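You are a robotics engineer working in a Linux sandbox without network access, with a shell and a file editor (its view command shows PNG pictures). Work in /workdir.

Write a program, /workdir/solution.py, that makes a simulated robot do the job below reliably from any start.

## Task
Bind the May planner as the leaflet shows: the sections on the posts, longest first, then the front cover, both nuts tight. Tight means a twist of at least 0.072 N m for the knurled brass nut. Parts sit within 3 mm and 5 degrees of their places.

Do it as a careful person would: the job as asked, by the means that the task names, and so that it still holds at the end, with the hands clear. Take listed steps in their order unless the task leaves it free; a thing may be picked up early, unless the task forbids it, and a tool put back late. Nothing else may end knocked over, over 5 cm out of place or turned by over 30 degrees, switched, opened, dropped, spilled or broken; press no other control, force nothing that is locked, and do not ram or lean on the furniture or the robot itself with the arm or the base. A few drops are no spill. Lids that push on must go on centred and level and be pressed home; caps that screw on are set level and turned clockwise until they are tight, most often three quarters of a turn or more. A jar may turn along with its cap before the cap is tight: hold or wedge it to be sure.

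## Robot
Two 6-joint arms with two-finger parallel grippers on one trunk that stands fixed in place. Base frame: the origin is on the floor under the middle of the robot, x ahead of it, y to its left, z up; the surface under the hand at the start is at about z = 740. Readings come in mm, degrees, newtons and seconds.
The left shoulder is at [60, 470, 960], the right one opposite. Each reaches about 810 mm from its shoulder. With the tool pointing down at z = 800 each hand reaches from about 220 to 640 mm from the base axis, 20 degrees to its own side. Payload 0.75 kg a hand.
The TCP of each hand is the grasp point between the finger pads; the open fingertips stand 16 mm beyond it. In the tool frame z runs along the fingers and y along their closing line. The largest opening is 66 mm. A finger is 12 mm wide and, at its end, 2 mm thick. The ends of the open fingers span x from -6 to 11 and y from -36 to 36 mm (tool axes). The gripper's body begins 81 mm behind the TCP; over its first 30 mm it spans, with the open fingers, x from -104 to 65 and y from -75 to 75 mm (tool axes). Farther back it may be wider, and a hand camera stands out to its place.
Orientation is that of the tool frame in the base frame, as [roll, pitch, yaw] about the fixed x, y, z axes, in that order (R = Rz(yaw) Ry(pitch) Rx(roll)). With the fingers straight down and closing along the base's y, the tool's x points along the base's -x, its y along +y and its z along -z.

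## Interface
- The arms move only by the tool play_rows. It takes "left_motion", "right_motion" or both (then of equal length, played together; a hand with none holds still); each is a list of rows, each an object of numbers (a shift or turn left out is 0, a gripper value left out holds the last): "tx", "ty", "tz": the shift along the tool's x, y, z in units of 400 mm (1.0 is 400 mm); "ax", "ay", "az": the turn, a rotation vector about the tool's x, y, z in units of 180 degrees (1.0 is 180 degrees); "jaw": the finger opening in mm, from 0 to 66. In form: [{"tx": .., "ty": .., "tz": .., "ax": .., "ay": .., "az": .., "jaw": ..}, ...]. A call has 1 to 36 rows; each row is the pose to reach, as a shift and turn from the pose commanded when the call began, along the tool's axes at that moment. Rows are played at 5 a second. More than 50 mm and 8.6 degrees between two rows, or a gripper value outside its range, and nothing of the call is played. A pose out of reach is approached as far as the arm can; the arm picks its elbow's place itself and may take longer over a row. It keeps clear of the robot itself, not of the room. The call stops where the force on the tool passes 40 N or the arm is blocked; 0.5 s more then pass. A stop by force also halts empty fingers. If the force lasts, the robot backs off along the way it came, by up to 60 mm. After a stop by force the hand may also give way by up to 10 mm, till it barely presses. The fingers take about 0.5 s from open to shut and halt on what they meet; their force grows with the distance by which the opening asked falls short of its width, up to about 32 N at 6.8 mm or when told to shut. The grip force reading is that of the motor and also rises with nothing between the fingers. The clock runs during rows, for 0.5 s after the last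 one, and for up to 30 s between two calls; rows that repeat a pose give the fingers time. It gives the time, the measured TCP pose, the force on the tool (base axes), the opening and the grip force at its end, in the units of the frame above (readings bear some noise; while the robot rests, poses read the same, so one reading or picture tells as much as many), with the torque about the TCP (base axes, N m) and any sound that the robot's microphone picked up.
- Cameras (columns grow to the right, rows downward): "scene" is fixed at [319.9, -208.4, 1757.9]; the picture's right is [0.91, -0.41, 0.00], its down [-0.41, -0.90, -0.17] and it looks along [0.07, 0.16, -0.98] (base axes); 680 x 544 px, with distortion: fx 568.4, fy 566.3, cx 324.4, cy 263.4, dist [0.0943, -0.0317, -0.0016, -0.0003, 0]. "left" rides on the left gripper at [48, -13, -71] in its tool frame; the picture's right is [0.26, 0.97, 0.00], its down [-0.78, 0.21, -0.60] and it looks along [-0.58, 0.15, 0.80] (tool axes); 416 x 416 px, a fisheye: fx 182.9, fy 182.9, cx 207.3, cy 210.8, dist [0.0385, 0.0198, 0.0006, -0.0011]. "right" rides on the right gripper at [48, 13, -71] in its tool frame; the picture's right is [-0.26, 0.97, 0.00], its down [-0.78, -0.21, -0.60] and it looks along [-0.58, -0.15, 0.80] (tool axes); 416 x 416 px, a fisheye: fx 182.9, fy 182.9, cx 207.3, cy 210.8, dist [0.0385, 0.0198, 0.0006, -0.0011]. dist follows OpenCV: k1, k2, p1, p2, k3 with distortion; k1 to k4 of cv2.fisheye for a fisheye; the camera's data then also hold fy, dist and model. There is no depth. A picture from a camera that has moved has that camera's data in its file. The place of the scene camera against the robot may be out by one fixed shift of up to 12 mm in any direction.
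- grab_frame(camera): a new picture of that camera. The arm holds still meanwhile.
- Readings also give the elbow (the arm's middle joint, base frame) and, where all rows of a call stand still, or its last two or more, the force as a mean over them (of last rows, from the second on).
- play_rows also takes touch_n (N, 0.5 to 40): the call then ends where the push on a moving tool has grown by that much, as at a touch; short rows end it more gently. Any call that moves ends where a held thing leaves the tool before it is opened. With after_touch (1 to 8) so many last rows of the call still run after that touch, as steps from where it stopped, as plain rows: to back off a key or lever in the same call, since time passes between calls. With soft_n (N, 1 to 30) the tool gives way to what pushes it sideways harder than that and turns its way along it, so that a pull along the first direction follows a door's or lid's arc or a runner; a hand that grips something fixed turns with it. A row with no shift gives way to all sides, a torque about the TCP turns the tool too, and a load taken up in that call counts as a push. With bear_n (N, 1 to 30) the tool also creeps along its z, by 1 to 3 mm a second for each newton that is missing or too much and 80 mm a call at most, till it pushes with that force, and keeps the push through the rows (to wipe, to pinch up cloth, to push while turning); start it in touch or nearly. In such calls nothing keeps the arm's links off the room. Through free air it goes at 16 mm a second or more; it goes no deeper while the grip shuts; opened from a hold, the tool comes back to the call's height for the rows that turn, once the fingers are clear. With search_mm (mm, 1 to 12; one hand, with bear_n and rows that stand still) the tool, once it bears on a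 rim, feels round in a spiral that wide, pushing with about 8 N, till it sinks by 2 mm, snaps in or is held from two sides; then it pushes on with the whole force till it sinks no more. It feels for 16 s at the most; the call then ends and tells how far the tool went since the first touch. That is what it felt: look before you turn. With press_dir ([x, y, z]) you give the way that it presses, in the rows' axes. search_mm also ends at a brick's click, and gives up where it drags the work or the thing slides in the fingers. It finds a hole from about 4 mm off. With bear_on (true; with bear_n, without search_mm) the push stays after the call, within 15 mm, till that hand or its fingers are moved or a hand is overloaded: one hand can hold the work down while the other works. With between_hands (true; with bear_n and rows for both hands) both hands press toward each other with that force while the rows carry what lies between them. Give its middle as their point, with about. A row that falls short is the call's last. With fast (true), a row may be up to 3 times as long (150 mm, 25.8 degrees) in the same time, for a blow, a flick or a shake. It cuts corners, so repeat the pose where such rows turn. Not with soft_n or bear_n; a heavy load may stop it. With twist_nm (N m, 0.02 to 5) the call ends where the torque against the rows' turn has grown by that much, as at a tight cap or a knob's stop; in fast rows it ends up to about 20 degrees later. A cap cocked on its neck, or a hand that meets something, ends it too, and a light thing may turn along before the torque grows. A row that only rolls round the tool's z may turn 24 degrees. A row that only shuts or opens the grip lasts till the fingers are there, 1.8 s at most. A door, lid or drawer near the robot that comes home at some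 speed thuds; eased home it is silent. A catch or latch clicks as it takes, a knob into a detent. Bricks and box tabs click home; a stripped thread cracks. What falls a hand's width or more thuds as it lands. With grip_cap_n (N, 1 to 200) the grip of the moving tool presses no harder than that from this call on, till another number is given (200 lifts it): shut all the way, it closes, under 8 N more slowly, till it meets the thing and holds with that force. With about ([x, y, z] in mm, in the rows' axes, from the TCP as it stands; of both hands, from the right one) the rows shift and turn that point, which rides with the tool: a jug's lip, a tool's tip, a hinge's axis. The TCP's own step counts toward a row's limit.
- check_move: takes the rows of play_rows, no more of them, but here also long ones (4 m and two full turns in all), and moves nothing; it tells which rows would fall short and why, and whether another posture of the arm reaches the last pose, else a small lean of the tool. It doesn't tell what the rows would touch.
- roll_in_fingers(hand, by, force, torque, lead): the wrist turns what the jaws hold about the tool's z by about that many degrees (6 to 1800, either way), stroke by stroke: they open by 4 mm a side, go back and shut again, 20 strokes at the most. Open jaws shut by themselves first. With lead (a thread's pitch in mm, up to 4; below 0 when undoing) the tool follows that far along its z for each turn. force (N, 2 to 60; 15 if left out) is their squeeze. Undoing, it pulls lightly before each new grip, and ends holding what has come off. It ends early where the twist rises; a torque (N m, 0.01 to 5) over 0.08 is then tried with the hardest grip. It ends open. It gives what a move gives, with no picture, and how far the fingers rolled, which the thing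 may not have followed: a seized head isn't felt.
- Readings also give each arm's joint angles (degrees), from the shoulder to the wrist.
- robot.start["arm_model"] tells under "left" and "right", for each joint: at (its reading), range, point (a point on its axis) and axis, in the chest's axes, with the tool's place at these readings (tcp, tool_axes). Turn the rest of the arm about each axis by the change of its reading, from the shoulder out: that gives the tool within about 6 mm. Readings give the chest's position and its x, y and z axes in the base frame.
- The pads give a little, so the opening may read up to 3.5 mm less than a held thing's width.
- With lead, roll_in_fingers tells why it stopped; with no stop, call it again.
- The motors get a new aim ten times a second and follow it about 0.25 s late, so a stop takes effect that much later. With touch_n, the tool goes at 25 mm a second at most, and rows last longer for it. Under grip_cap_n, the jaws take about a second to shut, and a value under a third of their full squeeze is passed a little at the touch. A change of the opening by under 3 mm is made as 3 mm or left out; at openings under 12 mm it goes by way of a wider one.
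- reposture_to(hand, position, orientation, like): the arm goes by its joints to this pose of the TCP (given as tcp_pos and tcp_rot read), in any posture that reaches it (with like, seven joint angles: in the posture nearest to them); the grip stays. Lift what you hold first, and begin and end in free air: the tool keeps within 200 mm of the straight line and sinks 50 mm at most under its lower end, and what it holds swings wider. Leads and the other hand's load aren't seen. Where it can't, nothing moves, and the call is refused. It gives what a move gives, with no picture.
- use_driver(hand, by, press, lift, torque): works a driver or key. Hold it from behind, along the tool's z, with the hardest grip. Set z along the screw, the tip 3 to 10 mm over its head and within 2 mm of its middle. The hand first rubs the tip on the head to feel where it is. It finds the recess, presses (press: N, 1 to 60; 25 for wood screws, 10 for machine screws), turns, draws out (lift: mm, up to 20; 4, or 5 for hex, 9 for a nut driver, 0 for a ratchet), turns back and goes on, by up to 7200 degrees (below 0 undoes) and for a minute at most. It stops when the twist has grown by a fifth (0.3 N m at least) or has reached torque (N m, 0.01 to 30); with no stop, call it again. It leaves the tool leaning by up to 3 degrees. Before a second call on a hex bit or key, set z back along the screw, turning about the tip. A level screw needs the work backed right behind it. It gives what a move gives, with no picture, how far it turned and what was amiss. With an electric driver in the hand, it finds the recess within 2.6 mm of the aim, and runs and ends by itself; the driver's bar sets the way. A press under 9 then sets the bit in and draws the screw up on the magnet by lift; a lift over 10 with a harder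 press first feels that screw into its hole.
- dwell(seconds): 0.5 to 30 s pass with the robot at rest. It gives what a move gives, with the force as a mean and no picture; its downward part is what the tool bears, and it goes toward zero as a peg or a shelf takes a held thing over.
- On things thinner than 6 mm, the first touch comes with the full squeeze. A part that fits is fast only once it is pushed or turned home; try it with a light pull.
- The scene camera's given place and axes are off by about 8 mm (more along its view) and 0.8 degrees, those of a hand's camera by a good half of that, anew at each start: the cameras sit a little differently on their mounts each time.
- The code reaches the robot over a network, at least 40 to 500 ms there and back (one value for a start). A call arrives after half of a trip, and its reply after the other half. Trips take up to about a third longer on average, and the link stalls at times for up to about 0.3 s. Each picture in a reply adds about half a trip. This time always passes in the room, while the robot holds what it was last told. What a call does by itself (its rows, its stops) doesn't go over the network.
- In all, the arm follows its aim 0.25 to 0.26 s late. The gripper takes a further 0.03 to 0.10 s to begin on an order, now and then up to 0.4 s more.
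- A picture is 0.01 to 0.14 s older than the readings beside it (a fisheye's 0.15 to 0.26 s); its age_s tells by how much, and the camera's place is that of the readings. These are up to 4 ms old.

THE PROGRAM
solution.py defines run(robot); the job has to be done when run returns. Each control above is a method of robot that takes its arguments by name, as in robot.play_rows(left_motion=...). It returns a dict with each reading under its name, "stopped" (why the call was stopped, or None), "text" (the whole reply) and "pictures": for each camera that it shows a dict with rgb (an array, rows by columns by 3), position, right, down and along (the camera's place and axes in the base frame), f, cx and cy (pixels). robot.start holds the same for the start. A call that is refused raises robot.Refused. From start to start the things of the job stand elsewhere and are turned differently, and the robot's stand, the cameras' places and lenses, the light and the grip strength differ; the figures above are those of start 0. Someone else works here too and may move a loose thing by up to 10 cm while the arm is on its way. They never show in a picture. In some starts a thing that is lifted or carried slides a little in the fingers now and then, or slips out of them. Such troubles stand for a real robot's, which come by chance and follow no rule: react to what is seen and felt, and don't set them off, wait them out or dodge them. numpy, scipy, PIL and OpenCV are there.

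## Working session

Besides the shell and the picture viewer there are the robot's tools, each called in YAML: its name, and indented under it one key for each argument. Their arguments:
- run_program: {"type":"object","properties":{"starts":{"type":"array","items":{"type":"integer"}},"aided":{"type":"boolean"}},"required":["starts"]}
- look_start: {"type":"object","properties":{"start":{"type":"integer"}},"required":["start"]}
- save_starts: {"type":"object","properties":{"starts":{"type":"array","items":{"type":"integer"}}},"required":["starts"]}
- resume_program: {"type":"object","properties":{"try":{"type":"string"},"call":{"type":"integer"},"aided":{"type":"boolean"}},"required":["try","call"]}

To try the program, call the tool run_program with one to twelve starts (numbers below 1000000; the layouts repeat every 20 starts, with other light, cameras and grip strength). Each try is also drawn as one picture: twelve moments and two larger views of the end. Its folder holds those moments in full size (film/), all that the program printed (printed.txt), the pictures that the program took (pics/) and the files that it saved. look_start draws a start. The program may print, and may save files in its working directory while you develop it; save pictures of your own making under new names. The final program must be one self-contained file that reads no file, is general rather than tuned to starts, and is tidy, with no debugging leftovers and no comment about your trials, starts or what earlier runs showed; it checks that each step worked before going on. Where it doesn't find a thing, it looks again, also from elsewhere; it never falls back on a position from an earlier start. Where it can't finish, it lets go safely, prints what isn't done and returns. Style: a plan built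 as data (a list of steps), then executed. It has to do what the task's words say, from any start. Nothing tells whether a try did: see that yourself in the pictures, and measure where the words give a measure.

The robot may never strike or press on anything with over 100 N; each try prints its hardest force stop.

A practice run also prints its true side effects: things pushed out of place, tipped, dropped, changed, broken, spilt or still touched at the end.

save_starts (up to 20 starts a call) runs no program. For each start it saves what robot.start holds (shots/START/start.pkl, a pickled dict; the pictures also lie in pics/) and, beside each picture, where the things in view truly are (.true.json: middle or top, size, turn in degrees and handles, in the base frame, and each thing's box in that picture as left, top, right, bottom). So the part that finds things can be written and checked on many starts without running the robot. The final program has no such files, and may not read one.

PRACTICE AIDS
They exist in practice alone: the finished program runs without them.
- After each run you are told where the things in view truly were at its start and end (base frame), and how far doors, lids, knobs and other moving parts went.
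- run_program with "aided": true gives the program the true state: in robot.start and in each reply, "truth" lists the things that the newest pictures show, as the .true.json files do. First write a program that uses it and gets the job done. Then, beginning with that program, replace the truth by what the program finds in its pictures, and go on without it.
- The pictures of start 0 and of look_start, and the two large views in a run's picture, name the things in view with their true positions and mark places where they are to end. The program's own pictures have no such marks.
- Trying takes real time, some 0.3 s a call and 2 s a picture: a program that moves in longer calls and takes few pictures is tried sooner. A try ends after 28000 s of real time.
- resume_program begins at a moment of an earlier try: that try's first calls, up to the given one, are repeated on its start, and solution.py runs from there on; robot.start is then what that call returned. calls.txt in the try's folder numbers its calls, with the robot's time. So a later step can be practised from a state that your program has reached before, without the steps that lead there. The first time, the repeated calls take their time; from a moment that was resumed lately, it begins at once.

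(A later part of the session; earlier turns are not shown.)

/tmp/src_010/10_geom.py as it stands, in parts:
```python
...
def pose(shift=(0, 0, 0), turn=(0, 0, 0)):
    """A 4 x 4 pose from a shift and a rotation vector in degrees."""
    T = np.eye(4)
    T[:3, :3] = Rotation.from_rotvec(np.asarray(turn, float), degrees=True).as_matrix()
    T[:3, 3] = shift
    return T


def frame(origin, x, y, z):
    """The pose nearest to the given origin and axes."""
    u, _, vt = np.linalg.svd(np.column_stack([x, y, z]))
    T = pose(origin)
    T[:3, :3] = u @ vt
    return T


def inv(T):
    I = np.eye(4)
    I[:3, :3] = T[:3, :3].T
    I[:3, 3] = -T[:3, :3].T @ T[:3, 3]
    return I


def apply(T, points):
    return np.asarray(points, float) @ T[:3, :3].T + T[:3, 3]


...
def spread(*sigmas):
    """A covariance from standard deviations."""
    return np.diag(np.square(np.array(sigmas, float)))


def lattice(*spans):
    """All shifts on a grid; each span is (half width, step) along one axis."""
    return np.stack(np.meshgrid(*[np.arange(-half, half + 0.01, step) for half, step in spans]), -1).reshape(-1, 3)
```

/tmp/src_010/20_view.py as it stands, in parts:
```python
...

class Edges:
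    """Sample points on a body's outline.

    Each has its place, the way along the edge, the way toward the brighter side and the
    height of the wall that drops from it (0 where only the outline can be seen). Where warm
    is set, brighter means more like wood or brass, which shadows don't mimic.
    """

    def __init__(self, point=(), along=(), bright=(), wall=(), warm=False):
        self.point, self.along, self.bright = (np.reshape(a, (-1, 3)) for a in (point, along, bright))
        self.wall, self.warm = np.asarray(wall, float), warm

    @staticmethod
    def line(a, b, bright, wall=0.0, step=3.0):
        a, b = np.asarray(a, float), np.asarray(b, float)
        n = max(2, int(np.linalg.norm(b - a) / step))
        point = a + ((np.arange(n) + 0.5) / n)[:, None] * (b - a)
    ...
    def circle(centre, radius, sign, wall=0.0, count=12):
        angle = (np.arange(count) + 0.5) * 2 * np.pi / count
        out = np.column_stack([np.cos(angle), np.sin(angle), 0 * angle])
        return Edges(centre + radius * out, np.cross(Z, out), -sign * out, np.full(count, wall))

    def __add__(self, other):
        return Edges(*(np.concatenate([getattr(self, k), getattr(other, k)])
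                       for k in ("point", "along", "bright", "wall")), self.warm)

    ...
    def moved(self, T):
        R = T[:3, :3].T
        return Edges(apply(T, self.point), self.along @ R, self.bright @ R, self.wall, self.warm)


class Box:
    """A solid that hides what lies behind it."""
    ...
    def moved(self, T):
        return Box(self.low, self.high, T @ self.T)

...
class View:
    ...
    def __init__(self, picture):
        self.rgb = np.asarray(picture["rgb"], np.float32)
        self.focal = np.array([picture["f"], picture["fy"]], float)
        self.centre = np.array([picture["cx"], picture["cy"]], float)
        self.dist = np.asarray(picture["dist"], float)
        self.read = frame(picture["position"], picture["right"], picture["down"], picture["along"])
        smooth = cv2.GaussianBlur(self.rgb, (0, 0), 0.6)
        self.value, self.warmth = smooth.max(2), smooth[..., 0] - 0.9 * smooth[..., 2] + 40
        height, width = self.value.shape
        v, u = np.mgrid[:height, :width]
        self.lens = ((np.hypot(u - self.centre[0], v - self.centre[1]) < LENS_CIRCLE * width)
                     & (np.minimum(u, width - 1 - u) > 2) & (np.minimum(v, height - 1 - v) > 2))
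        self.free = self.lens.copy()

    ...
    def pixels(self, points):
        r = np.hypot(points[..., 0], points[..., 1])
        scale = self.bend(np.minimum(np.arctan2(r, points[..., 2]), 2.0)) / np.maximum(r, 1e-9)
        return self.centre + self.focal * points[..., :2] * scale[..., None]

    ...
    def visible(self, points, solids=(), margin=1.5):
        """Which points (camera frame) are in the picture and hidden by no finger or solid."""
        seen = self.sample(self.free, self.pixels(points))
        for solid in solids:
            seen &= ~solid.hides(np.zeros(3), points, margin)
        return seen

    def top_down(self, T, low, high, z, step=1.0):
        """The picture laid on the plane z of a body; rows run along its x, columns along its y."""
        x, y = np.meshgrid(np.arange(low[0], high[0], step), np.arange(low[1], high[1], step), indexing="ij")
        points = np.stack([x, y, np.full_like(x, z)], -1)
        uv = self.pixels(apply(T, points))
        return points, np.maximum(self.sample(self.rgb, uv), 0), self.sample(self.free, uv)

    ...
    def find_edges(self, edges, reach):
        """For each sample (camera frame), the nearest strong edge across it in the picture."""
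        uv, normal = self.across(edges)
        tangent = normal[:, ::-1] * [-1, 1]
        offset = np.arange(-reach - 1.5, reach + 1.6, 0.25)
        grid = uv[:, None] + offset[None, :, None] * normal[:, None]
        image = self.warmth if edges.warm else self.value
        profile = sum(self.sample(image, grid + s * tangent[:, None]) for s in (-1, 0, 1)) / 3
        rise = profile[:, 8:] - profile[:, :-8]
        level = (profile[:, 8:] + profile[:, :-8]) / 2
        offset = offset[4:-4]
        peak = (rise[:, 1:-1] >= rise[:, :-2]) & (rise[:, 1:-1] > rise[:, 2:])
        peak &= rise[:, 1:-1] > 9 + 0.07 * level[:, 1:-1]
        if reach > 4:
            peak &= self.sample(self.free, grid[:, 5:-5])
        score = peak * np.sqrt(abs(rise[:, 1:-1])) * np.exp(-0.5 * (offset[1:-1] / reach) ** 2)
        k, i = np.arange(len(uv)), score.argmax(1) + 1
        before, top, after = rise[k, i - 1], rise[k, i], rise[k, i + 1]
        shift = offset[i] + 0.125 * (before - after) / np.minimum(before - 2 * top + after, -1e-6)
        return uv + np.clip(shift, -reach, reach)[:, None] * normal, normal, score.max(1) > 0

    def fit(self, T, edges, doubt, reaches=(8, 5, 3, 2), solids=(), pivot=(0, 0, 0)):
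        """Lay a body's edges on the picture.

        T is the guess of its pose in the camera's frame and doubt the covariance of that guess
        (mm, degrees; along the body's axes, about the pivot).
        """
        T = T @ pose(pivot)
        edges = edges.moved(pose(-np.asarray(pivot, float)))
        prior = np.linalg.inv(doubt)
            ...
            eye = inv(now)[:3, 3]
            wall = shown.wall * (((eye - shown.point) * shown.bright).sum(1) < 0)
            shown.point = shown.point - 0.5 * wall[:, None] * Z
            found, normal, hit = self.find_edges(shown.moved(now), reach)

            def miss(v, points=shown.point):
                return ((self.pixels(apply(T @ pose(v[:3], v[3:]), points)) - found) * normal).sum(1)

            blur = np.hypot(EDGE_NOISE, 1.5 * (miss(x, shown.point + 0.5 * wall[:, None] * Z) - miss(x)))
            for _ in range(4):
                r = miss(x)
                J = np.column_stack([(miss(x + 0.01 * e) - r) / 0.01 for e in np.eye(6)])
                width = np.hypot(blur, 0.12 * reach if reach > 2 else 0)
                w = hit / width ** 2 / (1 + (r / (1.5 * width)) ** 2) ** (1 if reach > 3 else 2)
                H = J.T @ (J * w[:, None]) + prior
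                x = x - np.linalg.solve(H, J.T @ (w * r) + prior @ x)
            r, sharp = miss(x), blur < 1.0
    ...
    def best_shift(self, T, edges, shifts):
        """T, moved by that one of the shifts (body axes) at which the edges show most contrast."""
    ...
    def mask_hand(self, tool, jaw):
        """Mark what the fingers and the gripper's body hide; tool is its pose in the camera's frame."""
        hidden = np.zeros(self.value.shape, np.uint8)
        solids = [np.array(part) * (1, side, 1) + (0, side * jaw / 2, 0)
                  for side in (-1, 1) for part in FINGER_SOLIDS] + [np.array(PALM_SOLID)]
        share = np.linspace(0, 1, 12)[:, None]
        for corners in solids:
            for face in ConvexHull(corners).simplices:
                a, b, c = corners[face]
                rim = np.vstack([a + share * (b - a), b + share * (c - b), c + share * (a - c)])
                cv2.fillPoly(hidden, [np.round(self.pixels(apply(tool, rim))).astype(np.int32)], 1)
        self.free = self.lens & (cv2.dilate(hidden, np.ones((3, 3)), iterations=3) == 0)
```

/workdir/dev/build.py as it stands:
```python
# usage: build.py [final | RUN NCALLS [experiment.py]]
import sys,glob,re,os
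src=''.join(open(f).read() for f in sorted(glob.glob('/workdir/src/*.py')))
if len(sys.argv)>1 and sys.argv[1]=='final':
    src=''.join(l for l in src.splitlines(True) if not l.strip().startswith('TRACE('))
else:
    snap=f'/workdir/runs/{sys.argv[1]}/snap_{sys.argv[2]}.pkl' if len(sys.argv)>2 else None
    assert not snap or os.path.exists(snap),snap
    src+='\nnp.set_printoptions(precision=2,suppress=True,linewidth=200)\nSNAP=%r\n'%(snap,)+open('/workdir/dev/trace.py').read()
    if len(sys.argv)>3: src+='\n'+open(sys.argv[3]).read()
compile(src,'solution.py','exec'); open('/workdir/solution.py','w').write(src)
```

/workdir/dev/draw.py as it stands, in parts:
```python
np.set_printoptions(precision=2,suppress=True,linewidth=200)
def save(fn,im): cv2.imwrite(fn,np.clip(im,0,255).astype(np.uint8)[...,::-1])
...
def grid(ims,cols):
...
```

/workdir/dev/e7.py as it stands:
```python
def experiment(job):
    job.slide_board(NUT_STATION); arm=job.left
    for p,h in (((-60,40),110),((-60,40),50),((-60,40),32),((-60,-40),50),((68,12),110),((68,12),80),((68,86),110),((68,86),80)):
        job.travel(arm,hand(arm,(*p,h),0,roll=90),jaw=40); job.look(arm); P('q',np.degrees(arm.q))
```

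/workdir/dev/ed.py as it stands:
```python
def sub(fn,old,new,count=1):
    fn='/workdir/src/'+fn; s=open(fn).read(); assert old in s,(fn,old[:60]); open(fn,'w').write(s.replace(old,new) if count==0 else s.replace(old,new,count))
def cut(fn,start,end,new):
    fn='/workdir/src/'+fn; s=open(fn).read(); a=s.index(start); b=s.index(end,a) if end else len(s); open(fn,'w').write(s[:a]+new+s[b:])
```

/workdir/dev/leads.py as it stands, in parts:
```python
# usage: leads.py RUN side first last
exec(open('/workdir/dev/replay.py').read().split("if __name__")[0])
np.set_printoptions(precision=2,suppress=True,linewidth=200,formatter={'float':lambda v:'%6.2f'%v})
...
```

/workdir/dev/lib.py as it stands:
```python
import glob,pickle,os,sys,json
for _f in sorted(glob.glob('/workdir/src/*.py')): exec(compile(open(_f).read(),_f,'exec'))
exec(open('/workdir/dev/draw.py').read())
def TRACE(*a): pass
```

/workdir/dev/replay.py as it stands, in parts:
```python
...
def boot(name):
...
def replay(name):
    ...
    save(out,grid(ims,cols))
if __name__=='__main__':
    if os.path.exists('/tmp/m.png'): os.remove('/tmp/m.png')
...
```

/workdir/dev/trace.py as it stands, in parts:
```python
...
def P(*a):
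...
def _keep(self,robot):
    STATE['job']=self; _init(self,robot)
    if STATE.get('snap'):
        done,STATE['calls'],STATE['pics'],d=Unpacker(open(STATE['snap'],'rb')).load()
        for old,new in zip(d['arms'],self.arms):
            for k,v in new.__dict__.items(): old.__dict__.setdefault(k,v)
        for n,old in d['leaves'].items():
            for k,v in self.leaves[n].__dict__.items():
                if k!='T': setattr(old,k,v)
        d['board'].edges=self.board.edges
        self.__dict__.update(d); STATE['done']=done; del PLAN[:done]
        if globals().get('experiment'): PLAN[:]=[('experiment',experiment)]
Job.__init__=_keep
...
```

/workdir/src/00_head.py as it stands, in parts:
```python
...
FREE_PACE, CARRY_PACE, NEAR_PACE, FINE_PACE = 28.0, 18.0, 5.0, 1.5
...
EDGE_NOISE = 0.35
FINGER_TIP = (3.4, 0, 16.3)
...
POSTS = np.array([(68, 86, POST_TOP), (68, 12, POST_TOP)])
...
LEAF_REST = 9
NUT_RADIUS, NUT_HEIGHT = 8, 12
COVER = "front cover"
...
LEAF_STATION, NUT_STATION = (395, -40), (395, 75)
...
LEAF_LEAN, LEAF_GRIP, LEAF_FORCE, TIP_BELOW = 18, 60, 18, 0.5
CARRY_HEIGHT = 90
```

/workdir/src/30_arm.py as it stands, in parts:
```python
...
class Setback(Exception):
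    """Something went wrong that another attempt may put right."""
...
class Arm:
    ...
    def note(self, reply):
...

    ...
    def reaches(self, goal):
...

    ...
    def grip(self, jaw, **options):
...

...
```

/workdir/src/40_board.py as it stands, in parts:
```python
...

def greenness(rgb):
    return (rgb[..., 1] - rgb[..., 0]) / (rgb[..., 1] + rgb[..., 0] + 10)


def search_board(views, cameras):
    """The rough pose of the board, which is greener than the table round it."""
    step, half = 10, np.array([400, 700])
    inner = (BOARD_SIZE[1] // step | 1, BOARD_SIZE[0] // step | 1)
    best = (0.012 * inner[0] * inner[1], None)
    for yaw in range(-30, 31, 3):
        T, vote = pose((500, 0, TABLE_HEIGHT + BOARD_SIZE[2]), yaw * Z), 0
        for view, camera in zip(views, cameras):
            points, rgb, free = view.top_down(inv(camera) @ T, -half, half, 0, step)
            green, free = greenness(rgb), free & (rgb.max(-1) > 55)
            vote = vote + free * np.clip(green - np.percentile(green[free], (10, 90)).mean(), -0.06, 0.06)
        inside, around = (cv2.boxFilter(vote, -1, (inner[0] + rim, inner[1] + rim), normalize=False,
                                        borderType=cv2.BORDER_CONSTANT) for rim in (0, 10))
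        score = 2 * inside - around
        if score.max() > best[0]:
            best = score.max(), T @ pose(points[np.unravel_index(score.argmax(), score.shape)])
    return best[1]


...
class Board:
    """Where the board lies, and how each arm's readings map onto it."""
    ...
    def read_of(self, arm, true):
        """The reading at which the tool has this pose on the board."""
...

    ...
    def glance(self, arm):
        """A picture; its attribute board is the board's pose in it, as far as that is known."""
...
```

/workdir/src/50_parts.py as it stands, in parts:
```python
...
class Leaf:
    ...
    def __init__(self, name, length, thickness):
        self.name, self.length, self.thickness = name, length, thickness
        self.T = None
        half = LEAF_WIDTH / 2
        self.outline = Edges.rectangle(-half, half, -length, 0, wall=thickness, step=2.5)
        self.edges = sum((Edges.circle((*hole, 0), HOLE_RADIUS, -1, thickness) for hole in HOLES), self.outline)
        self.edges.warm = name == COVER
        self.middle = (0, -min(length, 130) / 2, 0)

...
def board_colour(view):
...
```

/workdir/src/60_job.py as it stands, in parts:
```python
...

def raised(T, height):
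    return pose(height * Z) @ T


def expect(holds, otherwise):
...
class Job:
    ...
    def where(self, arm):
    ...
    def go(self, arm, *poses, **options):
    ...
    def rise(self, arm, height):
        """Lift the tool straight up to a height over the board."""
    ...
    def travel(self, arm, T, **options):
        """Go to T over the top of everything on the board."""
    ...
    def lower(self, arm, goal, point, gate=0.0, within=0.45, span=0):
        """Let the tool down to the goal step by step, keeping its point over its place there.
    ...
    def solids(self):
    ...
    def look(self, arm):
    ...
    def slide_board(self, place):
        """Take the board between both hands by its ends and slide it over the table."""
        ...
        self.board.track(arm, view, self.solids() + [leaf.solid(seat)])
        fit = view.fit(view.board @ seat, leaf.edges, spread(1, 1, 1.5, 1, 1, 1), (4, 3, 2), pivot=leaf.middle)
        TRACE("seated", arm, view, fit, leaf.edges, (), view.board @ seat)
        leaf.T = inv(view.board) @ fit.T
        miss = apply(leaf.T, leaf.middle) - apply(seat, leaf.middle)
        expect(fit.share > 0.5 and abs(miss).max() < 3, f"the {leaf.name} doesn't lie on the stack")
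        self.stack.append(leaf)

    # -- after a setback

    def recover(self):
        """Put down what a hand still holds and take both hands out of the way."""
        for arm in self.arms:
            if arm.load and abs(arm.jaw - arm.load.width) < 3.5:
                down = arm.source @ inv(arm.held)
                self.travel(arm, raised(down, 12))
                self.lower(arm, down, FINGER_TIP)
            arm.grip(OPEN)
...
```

View /tmp/m.png

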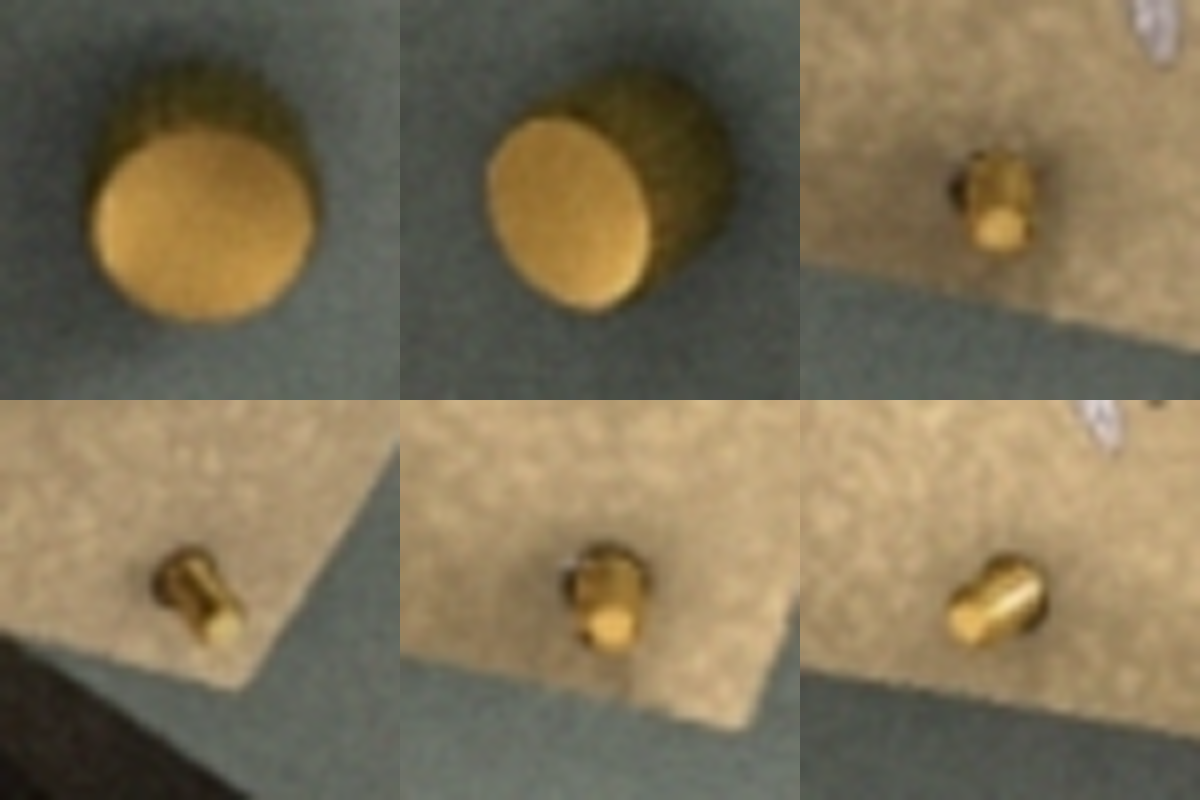

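```bash
cd /workdir; cat >> src/50_parts.py <<'E'


class Nut:
    """A cap nut; its frame lies in the middle of its closed top."""

    name, width = "nut", 2 * NUT_RADIUS
    edges = Edges.circle(np.zeros(3), NUT_RADIUS, 1, count=32)
    edges.warm = True

    @staticmethod
    def solid(T):
        return Box((-NUT_RADIUS, -NUT_RADIUS, -NUT_HEIGHT), (NUT_RADIUS, NUT_RADIUS, 0), T)


def yellowness(rgb):
    return (rgb[..., 0] + rgb[..., 1] - 2 * rgb[..., 2]) / (rgb.sum(-1) + 30)


def find_nuts(view, solids):
    """The poses on the board of the loose nuts that the picture shows standing."""
    points, rgb, free = view.top_down(view.board, (-200, -400), (200, 400), NUT_HEIGHT)
    yellow = cv2.GaussianBlur(yellowness(rgb), (0, 0), 1)
    free &= view.visible(apply(view.board, points), [solid.moved(view.board) for solid in solids], 4)
    core = cv2.erode(yellow * free, cv2.getStructuringElement(cv2.MORPH_ELLIPSE, (11, 11)))
    ring = cv2.circle(np.zeros((45, 45), np.float32), (22, 22), 21, 1, 2)
    plain = cv2.filter2D((yellow < yellowness(board_colour(view)) + 0.12).astype(np.float32), -1, ring / ring.sum())
    score = cv2.GaussianBlur(core, (0, 0), 2) * (plain > 0.5) * (core > yellowness(board_colour(view)) + 0.2)
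    peak = (score > 0) & (score >= cv2.dilate(score, np.ones((15, 15))))
    found = []
    for point in points[peak][np.argsort(-score[peak])[:8]]:
        guess = view.best_shift(view.board @ pose(point), Nut.edges, lattice((8, 1), (8, 1), (0, 1)))
        fit = view.fit(guess, Nut.edges, spread(2, 2, 1.5, 1, 1, 0.1), (3, 2, 2))
        T = inv(view.board) @ fit.T
        TRACE("nut?", point, T[:3, 3], fit.used, fit.seen, fit.rms)
        if fit.used >= 24 and all(np.linalg.norm((T - other)[:3, 3]) > NUT_RADIUS for other in found):
            found.append(T)
    return found
E
cat > dev/t1.py <<'E'
import os; os.environ['NEW']='1'
exec(open('/workdir/dev/replay.py').read().split("if __name__")[0])
boot(''); exec(open('/workdir/dev/e7.py').read())
VIEWS=[]
_t=Board.track
def track(self,arm,view,solids=(),held=()):
    r=_t(self,arm,view,solids,held); VIEWS.append((STATE['pics'],view,solids)); return r
Board.track=track
replay('013_start0')
def TRACE(*a): print('   ',*a[1:])
import time
for n,v,so in VIEWS:
    t=time.time(); f=find_nuts(v,so); print(n,[T[:3,3].round(1) for T in f],'%.2f'%(time.time()-t))
E
python dev/t1.py
```

```text
The planner is bound.
    [ 66. 109.  12.] [ 76.05 111.56  12.67] 13 32 0.3405028120730273
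    [ 36. 109.  12.] [ 45.62 104.91  11.7 ] 9 32 0.4316425866147025
    [ 29. 219.  12.] [ 28.47 218.51  11.55] 13 32 0.3634097956624413
    [-115.  219.   12.] [-111.71  219.3    11.64] 17 32 0.3105265575822923
    [ 40. 219.  12.] [ 30.92 216.13  12.1 ] 8 32 0.44099463689929613
    [-57.  53.  12.] [-58.32  47.97  13.44] 9 17 0.235784615200588
73 [] 0.50
    [ -79. -380.   12.] [ -80.62 -377.86   11.93] 6 28 0.2644241788952288
    [  59. -380.   12.] [  59.73 -377.8    12.08] 6 30 0.196542214173753
    [  52. -110.   12.] [  43.18 -100.76   14.02] 10 20 0.4308025766470191
    [  30. -110.   12.] [ 21.91 -99.51  13.58] 21 32 0.30678062451655735
    [ 146. -379.   12.] [ 137.54 -377.95   11.87] 6 27 0.36603673315642493
73 [] 0.49
    [-61. -38.  12.] [-59.72 -41.08  11.19] 16 32 0.3410190776383317
    [-91. 358.  12.] [-98.4  352.11  12.18] 10 22 0.33905649294421025
    [-62.  40.  12.] [-59.89  39.6   10.54] 17 32 0.29080036724071745
    [-35. 283.  12.] [-30.87 290.87  12.27] 20 32 0.43382282436796477
    [-56. 283.  12.] [-57.48 289.87  11.46] 19 32 0.36665363659421224
    [-124.  282.   12.] [-114.86  289.93   11.72] 20 32 0.548446426988653
    [13. 93. 12.] [17.25 93.24 12.27] 11 32 0.35215701577631814
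74 [] 0.51
    [-63. -38.  12.] [-61.28 -40.19  10.44] 15 32 0.24303740215679231
    [-39. 274.  12.] [-32.81 282.71  12.82] 28 32 0.3708154237738287
    [-63.  39.  12.] [-62.01  40.02  10.78] 14 32 0.3827746928121868
    [-37. 344.  12.] [-42.27 337.04  12.1 ] 11 26 0.32890392245435723
    [-54. 200.  12.] [-58.76 207.69  11.44] 12 32 0.3944310813712486
    [-40. 200.  12.] [-37.73 208.98  12.59] 12 32 0.5618491165456336
    [-115.  200.   12.] [-114.2   208.35   12.08] 10 30 0.3358316321936325
    [14. 85. 12.] [17.32 92.72 11.82] 11 20 0.4056764063484491
75 [array([-32.8, 282.7,  12.8])] 0.50
    [-64. -37.  12.] [-60.71 -41.04  10.6 ] 17 32 0.3672548314127021
    [-39. 270.  12.] [-33.61 278.73  13.31] 25 29 0.3541044652322766
    [-63.  39.  12.] [-61.92  40.04  10.41] 13 32 0.2623049758628094
    [-57. 197.  12.] [-58.91 205.17  11.97] 15 32 0.4038580816958084
    [-15. 341.  12.] [-17.77 333.68  11.12] 14 32 0.3720626442802419
    [16. 82. 12.] [17.11 90.32 11.43] 6 17 0.2614435429937828
76 [array([-33.6, 278.7,  13.3])] 0.50
    [-64. -40.  12.] [-63.3  -40.12  11.38] 14 32 0.33282313275543296
    [-40. 196.  12.] [-35.18 204.97  13.  ] 27 32 0.37792183229840925
    [-59. 196.  12.] [-61.21 204.55  12.68] 28 32 0.3871150440774119
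    [-65.  35.  12.] [-63.21  41.02  10.8 ] 18 32 0.3808739560056317
    [ -36. -203.   12.] [ -33.14 -207.03   12.32] 8 25 0.40326105378308413
    [-36. 267.  12.] [-35.24 276.49  14.37] 17 18 0.235143868151813
    [  5. 342.  12.] [  5.19 340.53  10.08] 13 32 0.2132710887022712
77 [array([-35.2, 205. ,  13. ]), array([-61.2, 204.5,  12.7])] 0.50
    [ 131. -207.   12.] [ 138.22 -209.75   11.5 ] 14 29 0.42473668297791334
    [ 57. 357.  12.] [ 51.82 352.05  12.11] 10 25 0.2919971574502728
    [163. -18.  12.] [162.48 -12.18  12.75] 8 32 0.4005950103410276
    [114. 206.  12.] [111.9  209.32  11.34] 17 32 0.37516978951287844
    [124. 206.  12.] [129.67 210.46  11.38] 13 32 0.5090686802395945
    [ 42. 281.  12.] [ 35.87 289.16  11.95] 16 32 0.4473727843543513
    [135. 282.  12.] [138.31 289.46  12.28] 24 29 0.4101505247105062
    [124. 282.  12.] [115.24 290.36  11.85] 21 32 0.5384967769499276
78 [array([138.3, 289.5,  12.3])] 0.55
    [ 120. -204.   12.] [ 125.62 -208.02   11.92] 8 22 0.3897943458570322
    [ 53. 279.  12.] [ 55.69 287.69  12.52] 26 32 0.36452235433298236
    [ 81. 352.  12.] [ 76.75 345.03  12.35] 12 27 0.37059067955678415
    [111. 279.  12.] [111.45 287.23  12.22] 27 32 0.36418199337332835
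    [111. 204.  12.] [112.13 209.25  11.54] 16 32 0.41009080166135975
    [ 40. 203.  12.] [ 48.39 210.08  11.76] 10 32 0.5126883468785545
    [160. -17.  12.] [160.14 -14.42  12.64] 6 32 0.25819658302760934
    [160.  70.  12.] [159.9   62.4   12.67] 7 32 0.3819043780794765
79 [array([ 55.7, 287.7,  12.5]), array([111.5, 287.2,  12.2])] 0.50
    [  3. 362.  12.] [ -4.05 355.59  12.63] 10 24 0.42511401747467464
    [162.  59.  12.] [162.28  59.39  12.65] 6 31 0.20579833137861542
80 [] 0.46
    [ 42. 358.  12.] [ 33.75 351.48  12.61] 9 24 0.313445203248062
    [111. 283.  12.] [112.36 289.16  11.49] 16 32 0.39611003710764214
    [163.  57.  12.] [160.34  59.73  12.78] 6 32 0.3341257196775958
    [ 36. 282.  12.] [ 28.74 290.37  12.12] 14 32 0.3605800969747903
    [ 51. 282.  12.] [ 55.52 290.32  11.97] 13 32 0.3438623135920696
    [ 52. 208.  12.] [ 55.89 209.72  11.72] 13 32 0.3781968872196862
    [160. 145.  12.] [159.98 137.63  12.77] 8 32 0.4285811058365454
81 [] 0.50
```

```bash
cd /workdir; rm /tmp/m.png; cat > dev/t2.py <<'E'
exec(open('/workdir/dev/t1.py').read().split("import time")[0])
ims=[]
for n,p in ((76,(-62.3,40.1)),(76,(-61.3,-40.6)),(74,(-60.3,39.6))):
    v=[x for x in VIEWS if x[0]==n][0][1]
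    c=v.pixels(apply(v.board,(*p,6))).round().astype(int); r=22;k=7
    for img in (v.rgb, np.dstack([yellowness(cv2.GaussianBlur(v.rgb,(0,0),.6))*400+40]*3), np.dstack([v.warmth*1.3]*3)):
        im=cv2.resize(img[c[1]-r:c[1]+r,c[0]-r:c[0]+r],None,fx=k,fy=k,interpolation=cv2.INTER_CUBIC).clip(0,255).astype(np.uint8).copy()
        for z in (0,12):
            for u in v.pixels(apply(v.board,Edges.circle(np.r_[p,z],8,1,count=32).point)): cv2.circle(im,tuple(((u-c+r+.5)*k-.5).round().astype(int).tolist()),1,(255,0,0) if z else (0,0,255),-1)
        ims.append(im)
save('/tmp/m.png',grid(ims,3))
E
python dev/t2.py
```

```text
The planner is bound.
```

View /tmp/m.png

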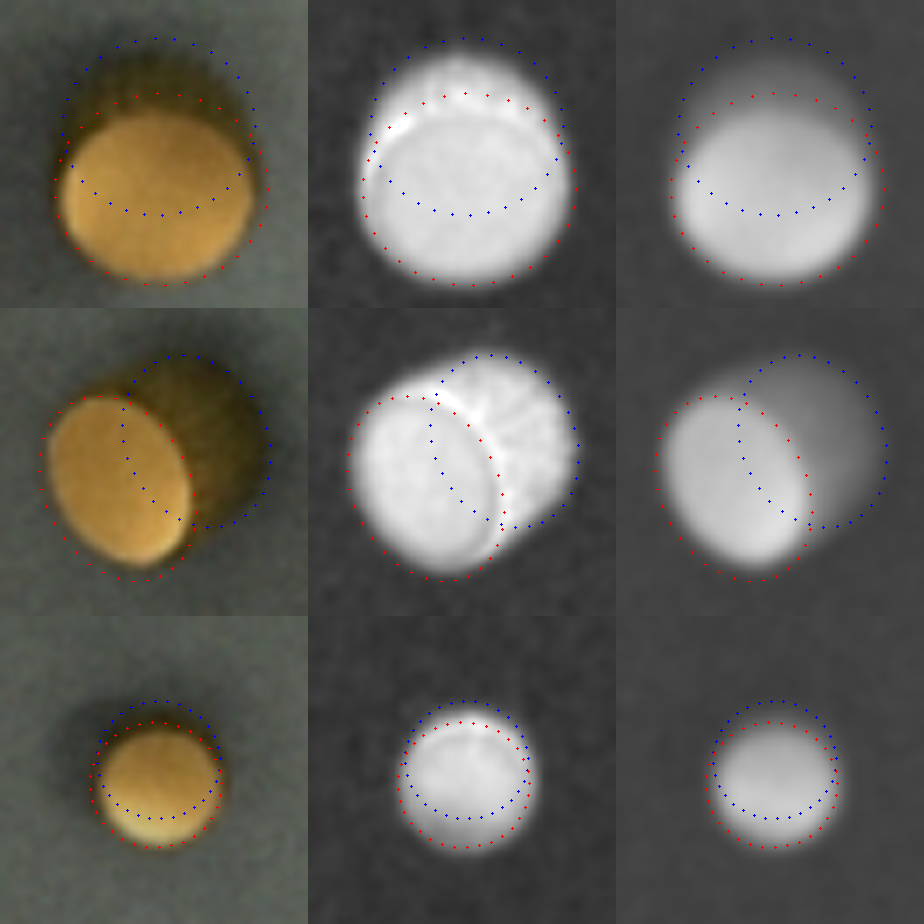

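```bash
cd /workdir; python - <<'E'
exec(open('/workdir/dev/ed.py').read())
sub('20_view.py','''    height of the wall that drops from it (0 where only the outline can be seen). Where warm
    is set, brighter means more like wood or brass, which shadows don't mimic.
    """

    def __init__(self, point=(), along=(), bright=(), wall=(), warm=False):''','''    height of the wall that drops from it (0 where only the outline can be seen). The channel
    tells what brighter means: lighter, or more like wood or brass, which shadows don't mimic.
    """

    def __init__(self, point=(), along=(), bright=(), wall=(), channel="light"):''')
sub('20_view.py','self.wall, self.warm = np.asarray(wall, float), warm','self.wall, self.channel = np.asarray(wall, float), channel')
sub('20_view.py','self.warm)','self.channel)',0)
sub('20_view.py','''        self.value, self.warmth = smooth.max(2), smooth[..., 0] - 0.9 * smooth[..., 2] + 40
        height, width = self.value.shape''','''        self.channels = {"light": smooth.max(2), "wood": smooth[..., 0] - 0.9 * smooth[..., 2] + 40,
                         "brass": 250 * yellowness(smooth) + 20}
        height, width = self.rgb.shape[:2]''')
sub('20_view.py','self.warmth if edges.warm else self.value','self.channels[edges.channel]',0)
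sub('20_view.py','np.zeros(self.value.shape, np.uint8)','np.zeros(self.lens.shape, np.uint8)')
sub('20_view.py','class Edges:','''def greenness(rgb):
    return (rgb[..., 1] - rgb[..., 0]) / (rgb[..., 1] + rgb[..., 0] + 10)


def yellowness(rgb):
    return (rgb[..., 0] + rgb[..., 1] - 2 * rgb[..., 2]) / (rgb.sum(-1) + 30)


class Edges:''')
cut('40_board.py','def greenness','def search_board','')
sub('40_board.py','edges.warm = True','edges.channel = "wood"')
sub('50_parts.py','self.edges.warm = name == COVER','self.edges.channel = "wood" if name == COVER else "light"')
cut('50_parts.py','class Nut:',None,'''class Nut:
    """A cap nut; its frame lies in the middle of its closed top."""

    name, width = "nut", 2 * NUT_RADIUS

    @staticmethod
    def solid(T):
        return Box((-NUT_RADIUS, -NUT_RADIUS, -NUT_HEIGHT), (NUT_RADIUS, NUT_RADIUS, 0), T)

    @staticmethod
    def outline(T):
        """Its silhouette when it is at T in a camera's frame."""
        eye = inv(T)[:3, 3]
        top, foot = (Edges.circle((0, 0, z), NUT_RIM, 1, count=36) for z in (0, -NUT_HEIGHT))
        facing = ((eye - top.point) * top.bright).sum(1) < 0
        edges = top[~facing] + foot[facing]
        edges.channel = "brass"
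        return edges


def find_nuts(view, solids):
    """The poses on the board of the loose nuts that the picture shows standing."""
    points, rgb, free = view.top_down(view.board, (-200, -400), (200, 400), NUT_HEIGHT / 2)
    free &= view.visible(apply(view.board, points), [solid.moved(view.board) for solid in solids], 4)
    brass = free * (cv2.GaussianBlur(yellowness(rgb), (0, 0), 1) - yellowness(board_colour(view)))
    core = cv2.GaussianBlur(cv2.erode(brass, cv2.getStructuringElement(cv2.MORPH_ELLIPSE, (11, 11))), (0, 0), 2)
    ring = cv2.circle(np.zeros((37, 37), np.float32), (18, 18), 17, 1, 2)
    plain = cv2.filter2D((brass < 0.12).astype(np.float32), -1, ring / ring.sum())
    peak = (core > 0.15) & (plain > 0.6) & (core >= cv2.dilate(core, np.ones((15, 15))))
    found = []
    for point in points[peak][np.argsort(-core[peak])[:8]]:
        guess = view.board @ pose(point + NUT_HEIGHT / 2 * Z)
        edges = Nut.outline(guess)
        guess = view.best_shift(guess, edges, lattice((5, 1), (5, 1), (0, 1)))
        fit = view.fit(guess, edges, spread(2, 2, 1, 0.1, 0.1, 0.1), (3, 2, 2))
        T = inv(view.board) @ fit.T
        TRACE("nut?", point, T[:3, 3], fit.used, fit.seen, fit.rms, core[tuple((point[:2] + (200, 400)).astype(int))])
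        if fit.used >= 28 and all(np.linalg.norm((T - other)[:3, 3]) > NUT_RADIUS for other in found):
            found.append(T)
    return found
''')
sub('00_head.py','NUT_RADIUS, NUT_HEIGHT = 8, 12','NUT_RADIUS, NUT_RIM, NUT_HEIGHT = 8, 7.5, 12')
E
cat > dev/t2.py <<'E'
exec(open('/workdir/dev/t1.py').read().split("import time")[0])
def TRACE(*a): pass
cases=((76,(-62.3,40.1)),(76,(-61.3,-40.6)),(75,(-62,40)),(75,(-61.3,-40.2)),(77,(-63.3,-40.1)),(77,(-63.2,41)),(74,(-60.3,39.6)),(74,(-60,-41)))
for NUT_RIM in (7.25,7.5,7.75,8):
  for NUT_HEIGHT in (10,11,12):
    out=[]
    for n,p in cases:
        v=[x for x in VIEWS if x[0]==n][0][1]; g=v.board@pose((*p,NUT_HEIGHT))
        f=v.fit(g,Nut.outline(g),spread(2,2,.3,.1,.1,.1),(3,2,2)); out.append((f.used,f.rms))
    o=np.array(out); print(NUT_RIM,NUT_HEIGHT,o[:,0],o[:,1].mean().round(2))
E
python dev/t2.py
```

```text
The planner is bound.
7.25 10 [16. 18. 21. 21. 16. 17. 22. 27.] 0.33
7.25 11 [29. 22. 29. 26. 31. 25. 25. 31.] 0.39
7.25 12 [32. 33. 32. 30. 31. 34. 28. 31.] 0.31
7.5 10 [32. 20. 34. 27. 33. 20. 28. 32.] 0.38
7.5 11 [34. 33. 35. 29. 34. 34. 32. 33.] 0.33
7.5 12 [32. 36. 35. 32. 35. 36. 34. 30.] 0.36
7.75 10 [36. 26. 34. 29. 33. 31. 35. 32.] 0.31
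7.75 11 [34. 36. 33. 36. 35. 36. 36. 30.] 0.34
7.75 12 [20. 25. 21. 26. 21. 35. 36. 30.] 0.33
8 10 [31. 36. 28. 35. 35. 34. 36. 31.] 0.33
8 11 [20. 36. 21. 29. 21. 35. 36. 30.] 0.26
8 12 [20. 21. 21. 21. 21. 20. 29. 19.] 0.25
```

```bash
cd /workdir; python - <<'E'
exec(open('/workdir/dev/ed.py').read())
sub('00_head.py','NUT_RADIUS, NUT_RIM, NUT_HEIGHT = 8, 7.5, 12','NUT_RADIUS, NUT_RIM, NUT_HEIGHT = 8, 7.55, 12')
sub('00_head.py','CARRY_HEIGHT = 90','NUT_SEARCH = ((-50, 40), (-50, -60), (-50, 150), (-120, 40), (-50, 260), (-50, -140), (110, 120))\nNUT_OPENING, NUT_FORCE = 36, 15\nCARRY_HEIGHT = 90')
sub('60_job.py','''def raised(T, height):''','''def upright(point):
    """The tool pointing straight down and closing along y."""
    return pose(point, 180 * Y)


def raised(T, height):''')
sub('60_job.py','''    # -- after a setback
''','''    # -- the nuts

    def search_nut(self, arm):
        """The pose of a loose nut."""
        for x, y in NUT_SEARCH:
            over = upright((x, y, 125))
            if arm.reaches(self.board.read_of(arm, over)):
                self.travel(arm, over, jaw=NUT_OPENING)
                found = find_nuts(self.look(arm), self.solids())
                if found:
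                    return max(found, key=lambda T: T[1, 3])
        raise Setback("no loose nut is to be seen")

    def fit_nut(self, arm, view, guess, doubt):
        """The nut's pose in the camera's frame."""
        edges = Nut.outline(guess)
        reach = 2 * np.sqrt(doubt[0, 0])
        start = view.best_shift(guess, edges, lattice((reach, 0.5), (reach, 0.5), (0, 1)))
        fit = view.fit(start, edges, doubt, (3, 2, 2))
        TRACE("nutfit", arm, view, fit, edges, (), guess)
        expect(fit.used >= 10 and fit.share > 0.6, "the nut isn't where it was")
        return fit.T

    def pick_nut(self, arm):
        T = self.search_nut(arm)
        self.travel(arm, upright(T[:3, 3] + 50 * Z))
        for doubt in (4, 2):
            view = self.board.glance(arm)
            T = inv(view.board) @ self.fit_nut(arm, view, view.board @ T, spread(doubt, doubt, 0.3, 0.1, 0.1, 0.1))
            self.go(arm, upright(T[:3, 3] + (14 + 3 * doubt) * Z), pace=NEAR_PACE)
        floor = upright(T[:3, 3] + (FINGER_TIP[2] - NUT_HEIGHT) * Z)
        short = self.lower(arm, raised(floor, -6), np.zeros(3), gate=12, within=0.7)
        expect(abs(short - 6) < 4.5, "the fingers didn't reach the board beside the nut")
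        T = raised(T, short - 6)
        arm.grip(NUT_RADIUS, grip_cap_n=NUT_FORCE)
        expect(abs(arm.jaw - Nut.width) < 3.5, "the fingers missed the nut")
        arm.load, arm.held, arm.source = Nut, inv(self.where(arm)) @ T, T
        arm.held[:3, 3] = arm.held[0, 3], 0, FINGER_TIP[2] - NUT_HEIGHT
        TRACE("grip", arm, arm.held)
        self.rise(arm, CARRY_HEIGHT)

    def watch_nut(self, arm):
        """Measure how the nut sits in the fingers, and where they are."""
        expect(abs(arm.jaw - Nut.width) < 3.5, "the nut slipped out")
        view = self.look(arm)
        view.free = view.lens
        arm.held = arm.mount @ self.fit_nut(arm, view, inv(arm.mount) @ arm.held, spread(1.5, 0.3, 0.3, 0.1, 0.1, 0.1))
        TRACE("in hand", arm.held[:3, 3])

    # -- after a setback
''')
E
cat > dev/e8.py <<'E'
def say(r):
    keep=[l for l in r['text'].split('\n') if not any(l.startswith(k) for k in ('right_','chest','left_joint','left_elbow','truth'))]
    P(' | '.join(keep))
def nuts(job):
    r=job.robot.grab_frame(camera='left')
    P('TRUTH',[t for t in r.get('truth',[]) if 'nut' in str(t)[:80]])
def experiment(job):
    job.slide_board(NUT_STATION); arm=job.left; robot=job.robot
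    post=POSTS[0]
    job.pick_nut(arm); job.watch_nut(arm)
    foot=apply(arm.held,-NUT_HEIGHT*Z)
    at=lambda gap: upright(post+gap*Z)@pose(-foot)
    job.go(arm,at(35),pace=CARRY_PACE); job.watch_nut(arm)
    job.go(arm,at(10),pace=3); job.watch_nut(arm)
    short=job.lower(arm,at(-8),foot,gate=9.5)
    P('foot',apply(job.where(arm),foot)-post); nuts(job); job.watch_nut(arm)
    for k in range(6):
        r=robot.roll_in_fingers(hand='left',by=180,force=10,lead=1.0); arm.note(r); say(r)
        P('foot',apply(job.where(arm),foot)-post); nuts(job)
E
python dev/build.py 012_start0 420 dev/e8.py
```

```text
(no output)
```

resume_program:
  try: "012_start0"
  call: 420
  aided: true

```text
start 0: the program ran to its end; ended at 1244 s after 245 calls; force stops 0; side effects: none; picture: runs/014_start0/film.png
truly, at the start (base frame, mm): blue planner section middle [397.0, 230.0, 760.0], turned -90.0 degrees; purple planner section middle [313.0, -280.0, 760.0], turned -90.0 degrees; orange planner section middle [483.0, -280.0, 760.0], turned -90.0 degrees; yellow planner section middle [567.0, 230.0, 760.0], turned -90.0 degrees; green planner section middle [312.0, 230.0, 760.0], turned -90.0 degrees; red planner section middle [568.0, -280.0, 760.0], turned -90.0 degrees; pink planner section middle [398.0, -280.0, 760.0], turned -90.0 degrees; planner front cover middle [482.0, 230.0, 759.0], turned -90.0 degrees; knurled brass nut middle [380.0, 15.0, 755.0], turned 90.0 degrees; knurled brass nut middle [380.0, -65.0, 755.0], turned 90.0 degrees; binding board middle [440.0, -25.0, 752.0], turned -90.0 degrees; planner back board middle [490.0, -25.0, 781.0], turned -90.0 degrees
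truly, at the end (base frame, mm): blue planner section middle [447.0, 78.0, 766.0], turned -90.0 degrees; purple planner section middle [447.0, 84.0, 770.0], turned -91.0 degrees; orange planner section middle [448.0, 90.0, 774.0], turned -91.0 degrees; yellow planner section middle [447.0, 96.0, 778.0], turned -90.0 degrees; green planner section middle [448.0, 102.0, 782.0], turned -90.0 degrees; red planner section middle [448.0, 108.0, 786.0], turned -90.0 degrees; pink planner section middle [448.0, 114.0, 790.0], turned -90.0 degrees; planner front cover middle [448.0, 120.0, 793.0], turned -90.0 degrees; knurled brass nut middle [335.0, 116.0, 755.0], turned 85.0 degrees; knurled brass nut middle [338.0, 36.0, 755.0], turned 90.0 degrees; ink pad block middle [560.0, 722.0, 752.0], turned -90.0 degrees; planner back board middle [448.0, 76.0, 781.0], turned -90.0 degrees; binding board middle [398.0, 76.0, 752.0], turned -90.0 degrees
Trying to experiment: the nut isn't where it was
Trying to experiment: the nut isn't where it was
Trying to experiment: the nut isn't where it was
Trying to experiment: the nut isn't where it was
Trying to experiment: the nut isn't where it was
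Not done: experiment
```

```bash
cd /workdir; cut -c1-170 runs/014_start0/dbg.txt | grep -v slide | head -40; python dev/replay.py 014_start0 "[74,75,76,77,78,79]" 3 1 >/dev/null
```

```text
[420/71] step experiment
[440/73] track left 118/140 0.10 at [ -2. 367. 176.] inn [-5.7 -1.  -0.5  0.1  0.1  0.3] sig [0.6 0.3 0.2]
[440/73] track right 133/149 0.13 at [   8. -393.  172.] inn [0.  4.4 0.7 0.1 0.1 0.2] sig [0.6 0.3 0.3]
[440/73] board [392.8  78.3 748.8   0.    0.   -0.4]
[442/74] track left 94/104 0.09 at [-49.  48. 117.] inn [-1.7  5.2 -3.8 -0.3 -0.6 -0.1] sig [0.6 0.7 0.4]
[442/74] nut? [-60. -41.   6.] [-59.39 -41.38  11.2 ] 31 36 0.3955307969763153 0.29351756
[442/74] nut? [-60.  40.   6.] [-59.79  40.08  13.35] 36 36 0.32189518952372415 0.23591846
[442/74] nut? [  31. -214.    6.] [  28.66 -218.01   12.82] 19 36 0.3504532451747142 0.2050485
[442/74] nut? [-32. 293.   6.] [-28.46 299.02  13.16] 13 36 0.25209906528727216 0.18737675
[442/74] nut? [-55. 293.   6.] [-55.65 294.76  11.37] 11 36 0.5110167437717144 0.18339697
[442/74] nut? [ 18. -98.   6.] [ 21.48 -92.62  11.85] 18 36 0.390575990864011 0.17999856
[442/74] nut? [-122.  293.    6.] [-115.52  298.42   12.88] 12 36 0.4700896649571142 0.15772428
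[442/74] nut? [-134.  292.    6.] [-130.18  295.98   11.86] 6 36 0.5447362813310301 0.15678547
[444/75] nutfit left 23/36 0.30 inn [-2.2 -0.7 -0.   0.  -0.  -0. ] sig [0.2 0.1 0.3 0.1 0.1 0.1]
[446/76] nutfit left 26/36 0.37 inn [ 0.5  0.  -0.1  0.  -0.  -0. ] sig [0.1 0.1 0.3 0.1 0.1 0.1]
[447/76]   low [-0.1  0.5 21. ] yaw -0.23 push 0.0 lag 0.0
[448/76]   low [-1.1  0.9 17.1] yaw -0.34 push 0.5 lag 0.0
[449/76]   low [-0.8 -0.  13.7] yaw -0.03 push 0.1 lag 0.1
[450/76]   low [-0.8 -0.1 12.2] yaw -0.13 push 0.3 lag 0.3
[451/76]   low [ 0.8 -0.2 12.1] yaw -0.12 push -0.5 lag 0.2
[452/76]   low [ 0.5 -0.4 12. ] yaw 0.18 push 0.6 lag 0.0
[453/76]   low [ 0.4 -0.4 11.8] yaw 0.28 push 0.0 lag 1.3
[454/76]   low [-0.5  0.8  8.2] yaw 0.18 push 0.2 lag 0.0
[455/76]   low [-0.5  0.6  7.1] yaw 0.18 push 0.1 lag 0.4
[456/76]   low [ 0.  -0.4  5.7] yaw 0.08 push 0.5 lag 0.4
[457/76]   low [ 0.  -0.5  5.5] yaw 0.08 push 5.0 lag 1.6
[458/76]   low [ 0.  -0.6  5.5] yaw 0.08 push 7.3 lag 2.8
[459/76] grip 15.4 [ -0.1   0.    4.3   0.3 179.3   0. ]
[462/77] track left 60/75 0.09 at [-63.  37.  88.] inn [ 0.7  0.1 -0.8  0.3  0.   0.1] sig [0.6 1.  0.6]
[462/77] nutfit left 25/36 0.51 inn [ 0.1  0.4 -0.1 -0.  -0.   0. ] sig [0.2 0.1 0.3 0.1 0.1 0.1]
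[462/77] in hand [-0.14  0.4   4.38]
[464/78] track left 119/119 0.09 at [ 68.  84. 107.] inn [ 0.7 -1.   0.7 -0.2  0.2 -0.3] sig [0.2 0.1 0.1]
[464/78] nutfit left 23/36 0.43 inn [-0.2 -0.1  0.  -0.  -0.   0. ] sig [0.1 0.1 0.3 0.1 0.1 0.1]
[464/78] in hand [0.01 0.33 4.38]
[466/79] track left 59/59 0.10 at [68. 84. 79.] inn [ 0.2  0.4 -0.2  0.1 -0.1  0.1] sig [0.2 0.2 0.2]
[466/79] nutfit left 18/36 0.42 inn [-0.9  0.2 -0.1  0.   0.   0. ] sig [0.2 0.1 0.2 0.1 0.1 0.1]
[466/79] SETBACK the nut isn't where it was
[469/79]   low [ 0.5 -0.7 15.3] yaw -0.04 push 0.0 lag 0.0
[470/79]   low [ 0.5 -0.9 10.7] yaw -0.04 push 0.1 lag 0.0
[471/79]   low [0.2 0.6 7.1] yaw -0.13 push 0.7 lag 0.0
```

View /tmp/m.png

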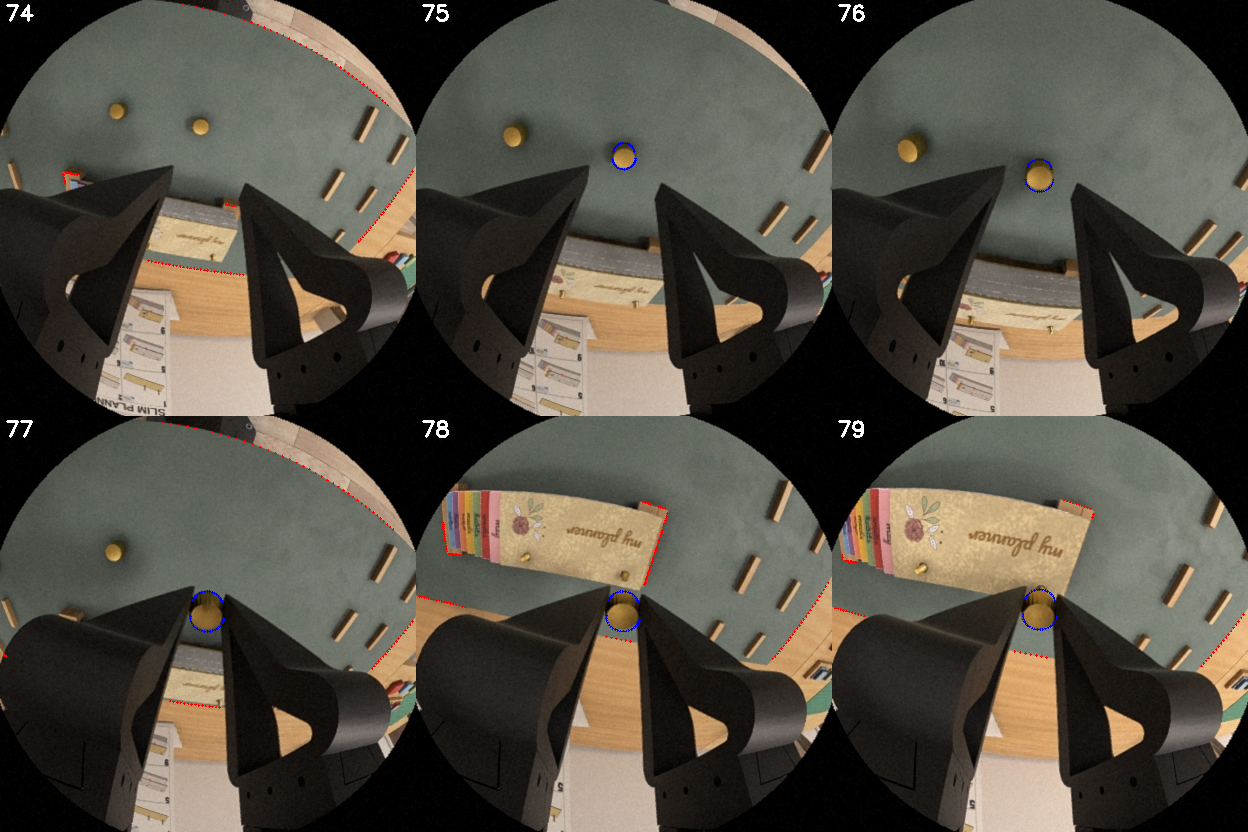

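```bash
cd /workdir; python - <<'E'
exec(open('/workdir/dev/ed.py').read())
sub('20_view.py','reaches=(8, 5, 3, 2), solids=(), pivot=(0, 0, 0)):','reaches=(8, 5, 3, 2), solids=(), pivot=(0, 0, 0), noise=EDGE_NOISE):')
sub('20_view.py','np.hypot(EDGE_NOISE, 1.5','np.hypot(noise, 1.5')
sub('60_job.py','fit = view.fit(start, edges, doubt, (3, 2, 2))','fit = view.fit(start, edges, doubt, (3, 2, 2), noise=0.7)')
sub('50_parts.py','spread(2, 2, 1, 0.1, 0.1, 0.1), (3, 2, 2))','spread(2, 2, 1, 0.1, 0.1, 0.1), (3, 2, 2), noise=0.45)')
s=open('/workdir/dev/trace.py').read().replace("PLAN[:]=[('experiment',experiment)]","PLAN[:]=[('experiment',experiment)]; globals()['ATTEMPTS']=1")
open('/workdir/dev/trace.py','w').write(s)
s=open('/workdir/dev/e8.py').read().replace("job.go(arm,at(10),pace=3); job.watch_nut(arm)","job.go(arm,at(10),pace=3); job.look(arm)").replace("nuts(job); job.watch_nut(arm)","nuts(job)")
open('/workdir/dev/e8.py','w').write(s)
E
python dev/build.py 012_start0 420 dev/e8.py
```

```text
(no output)
```

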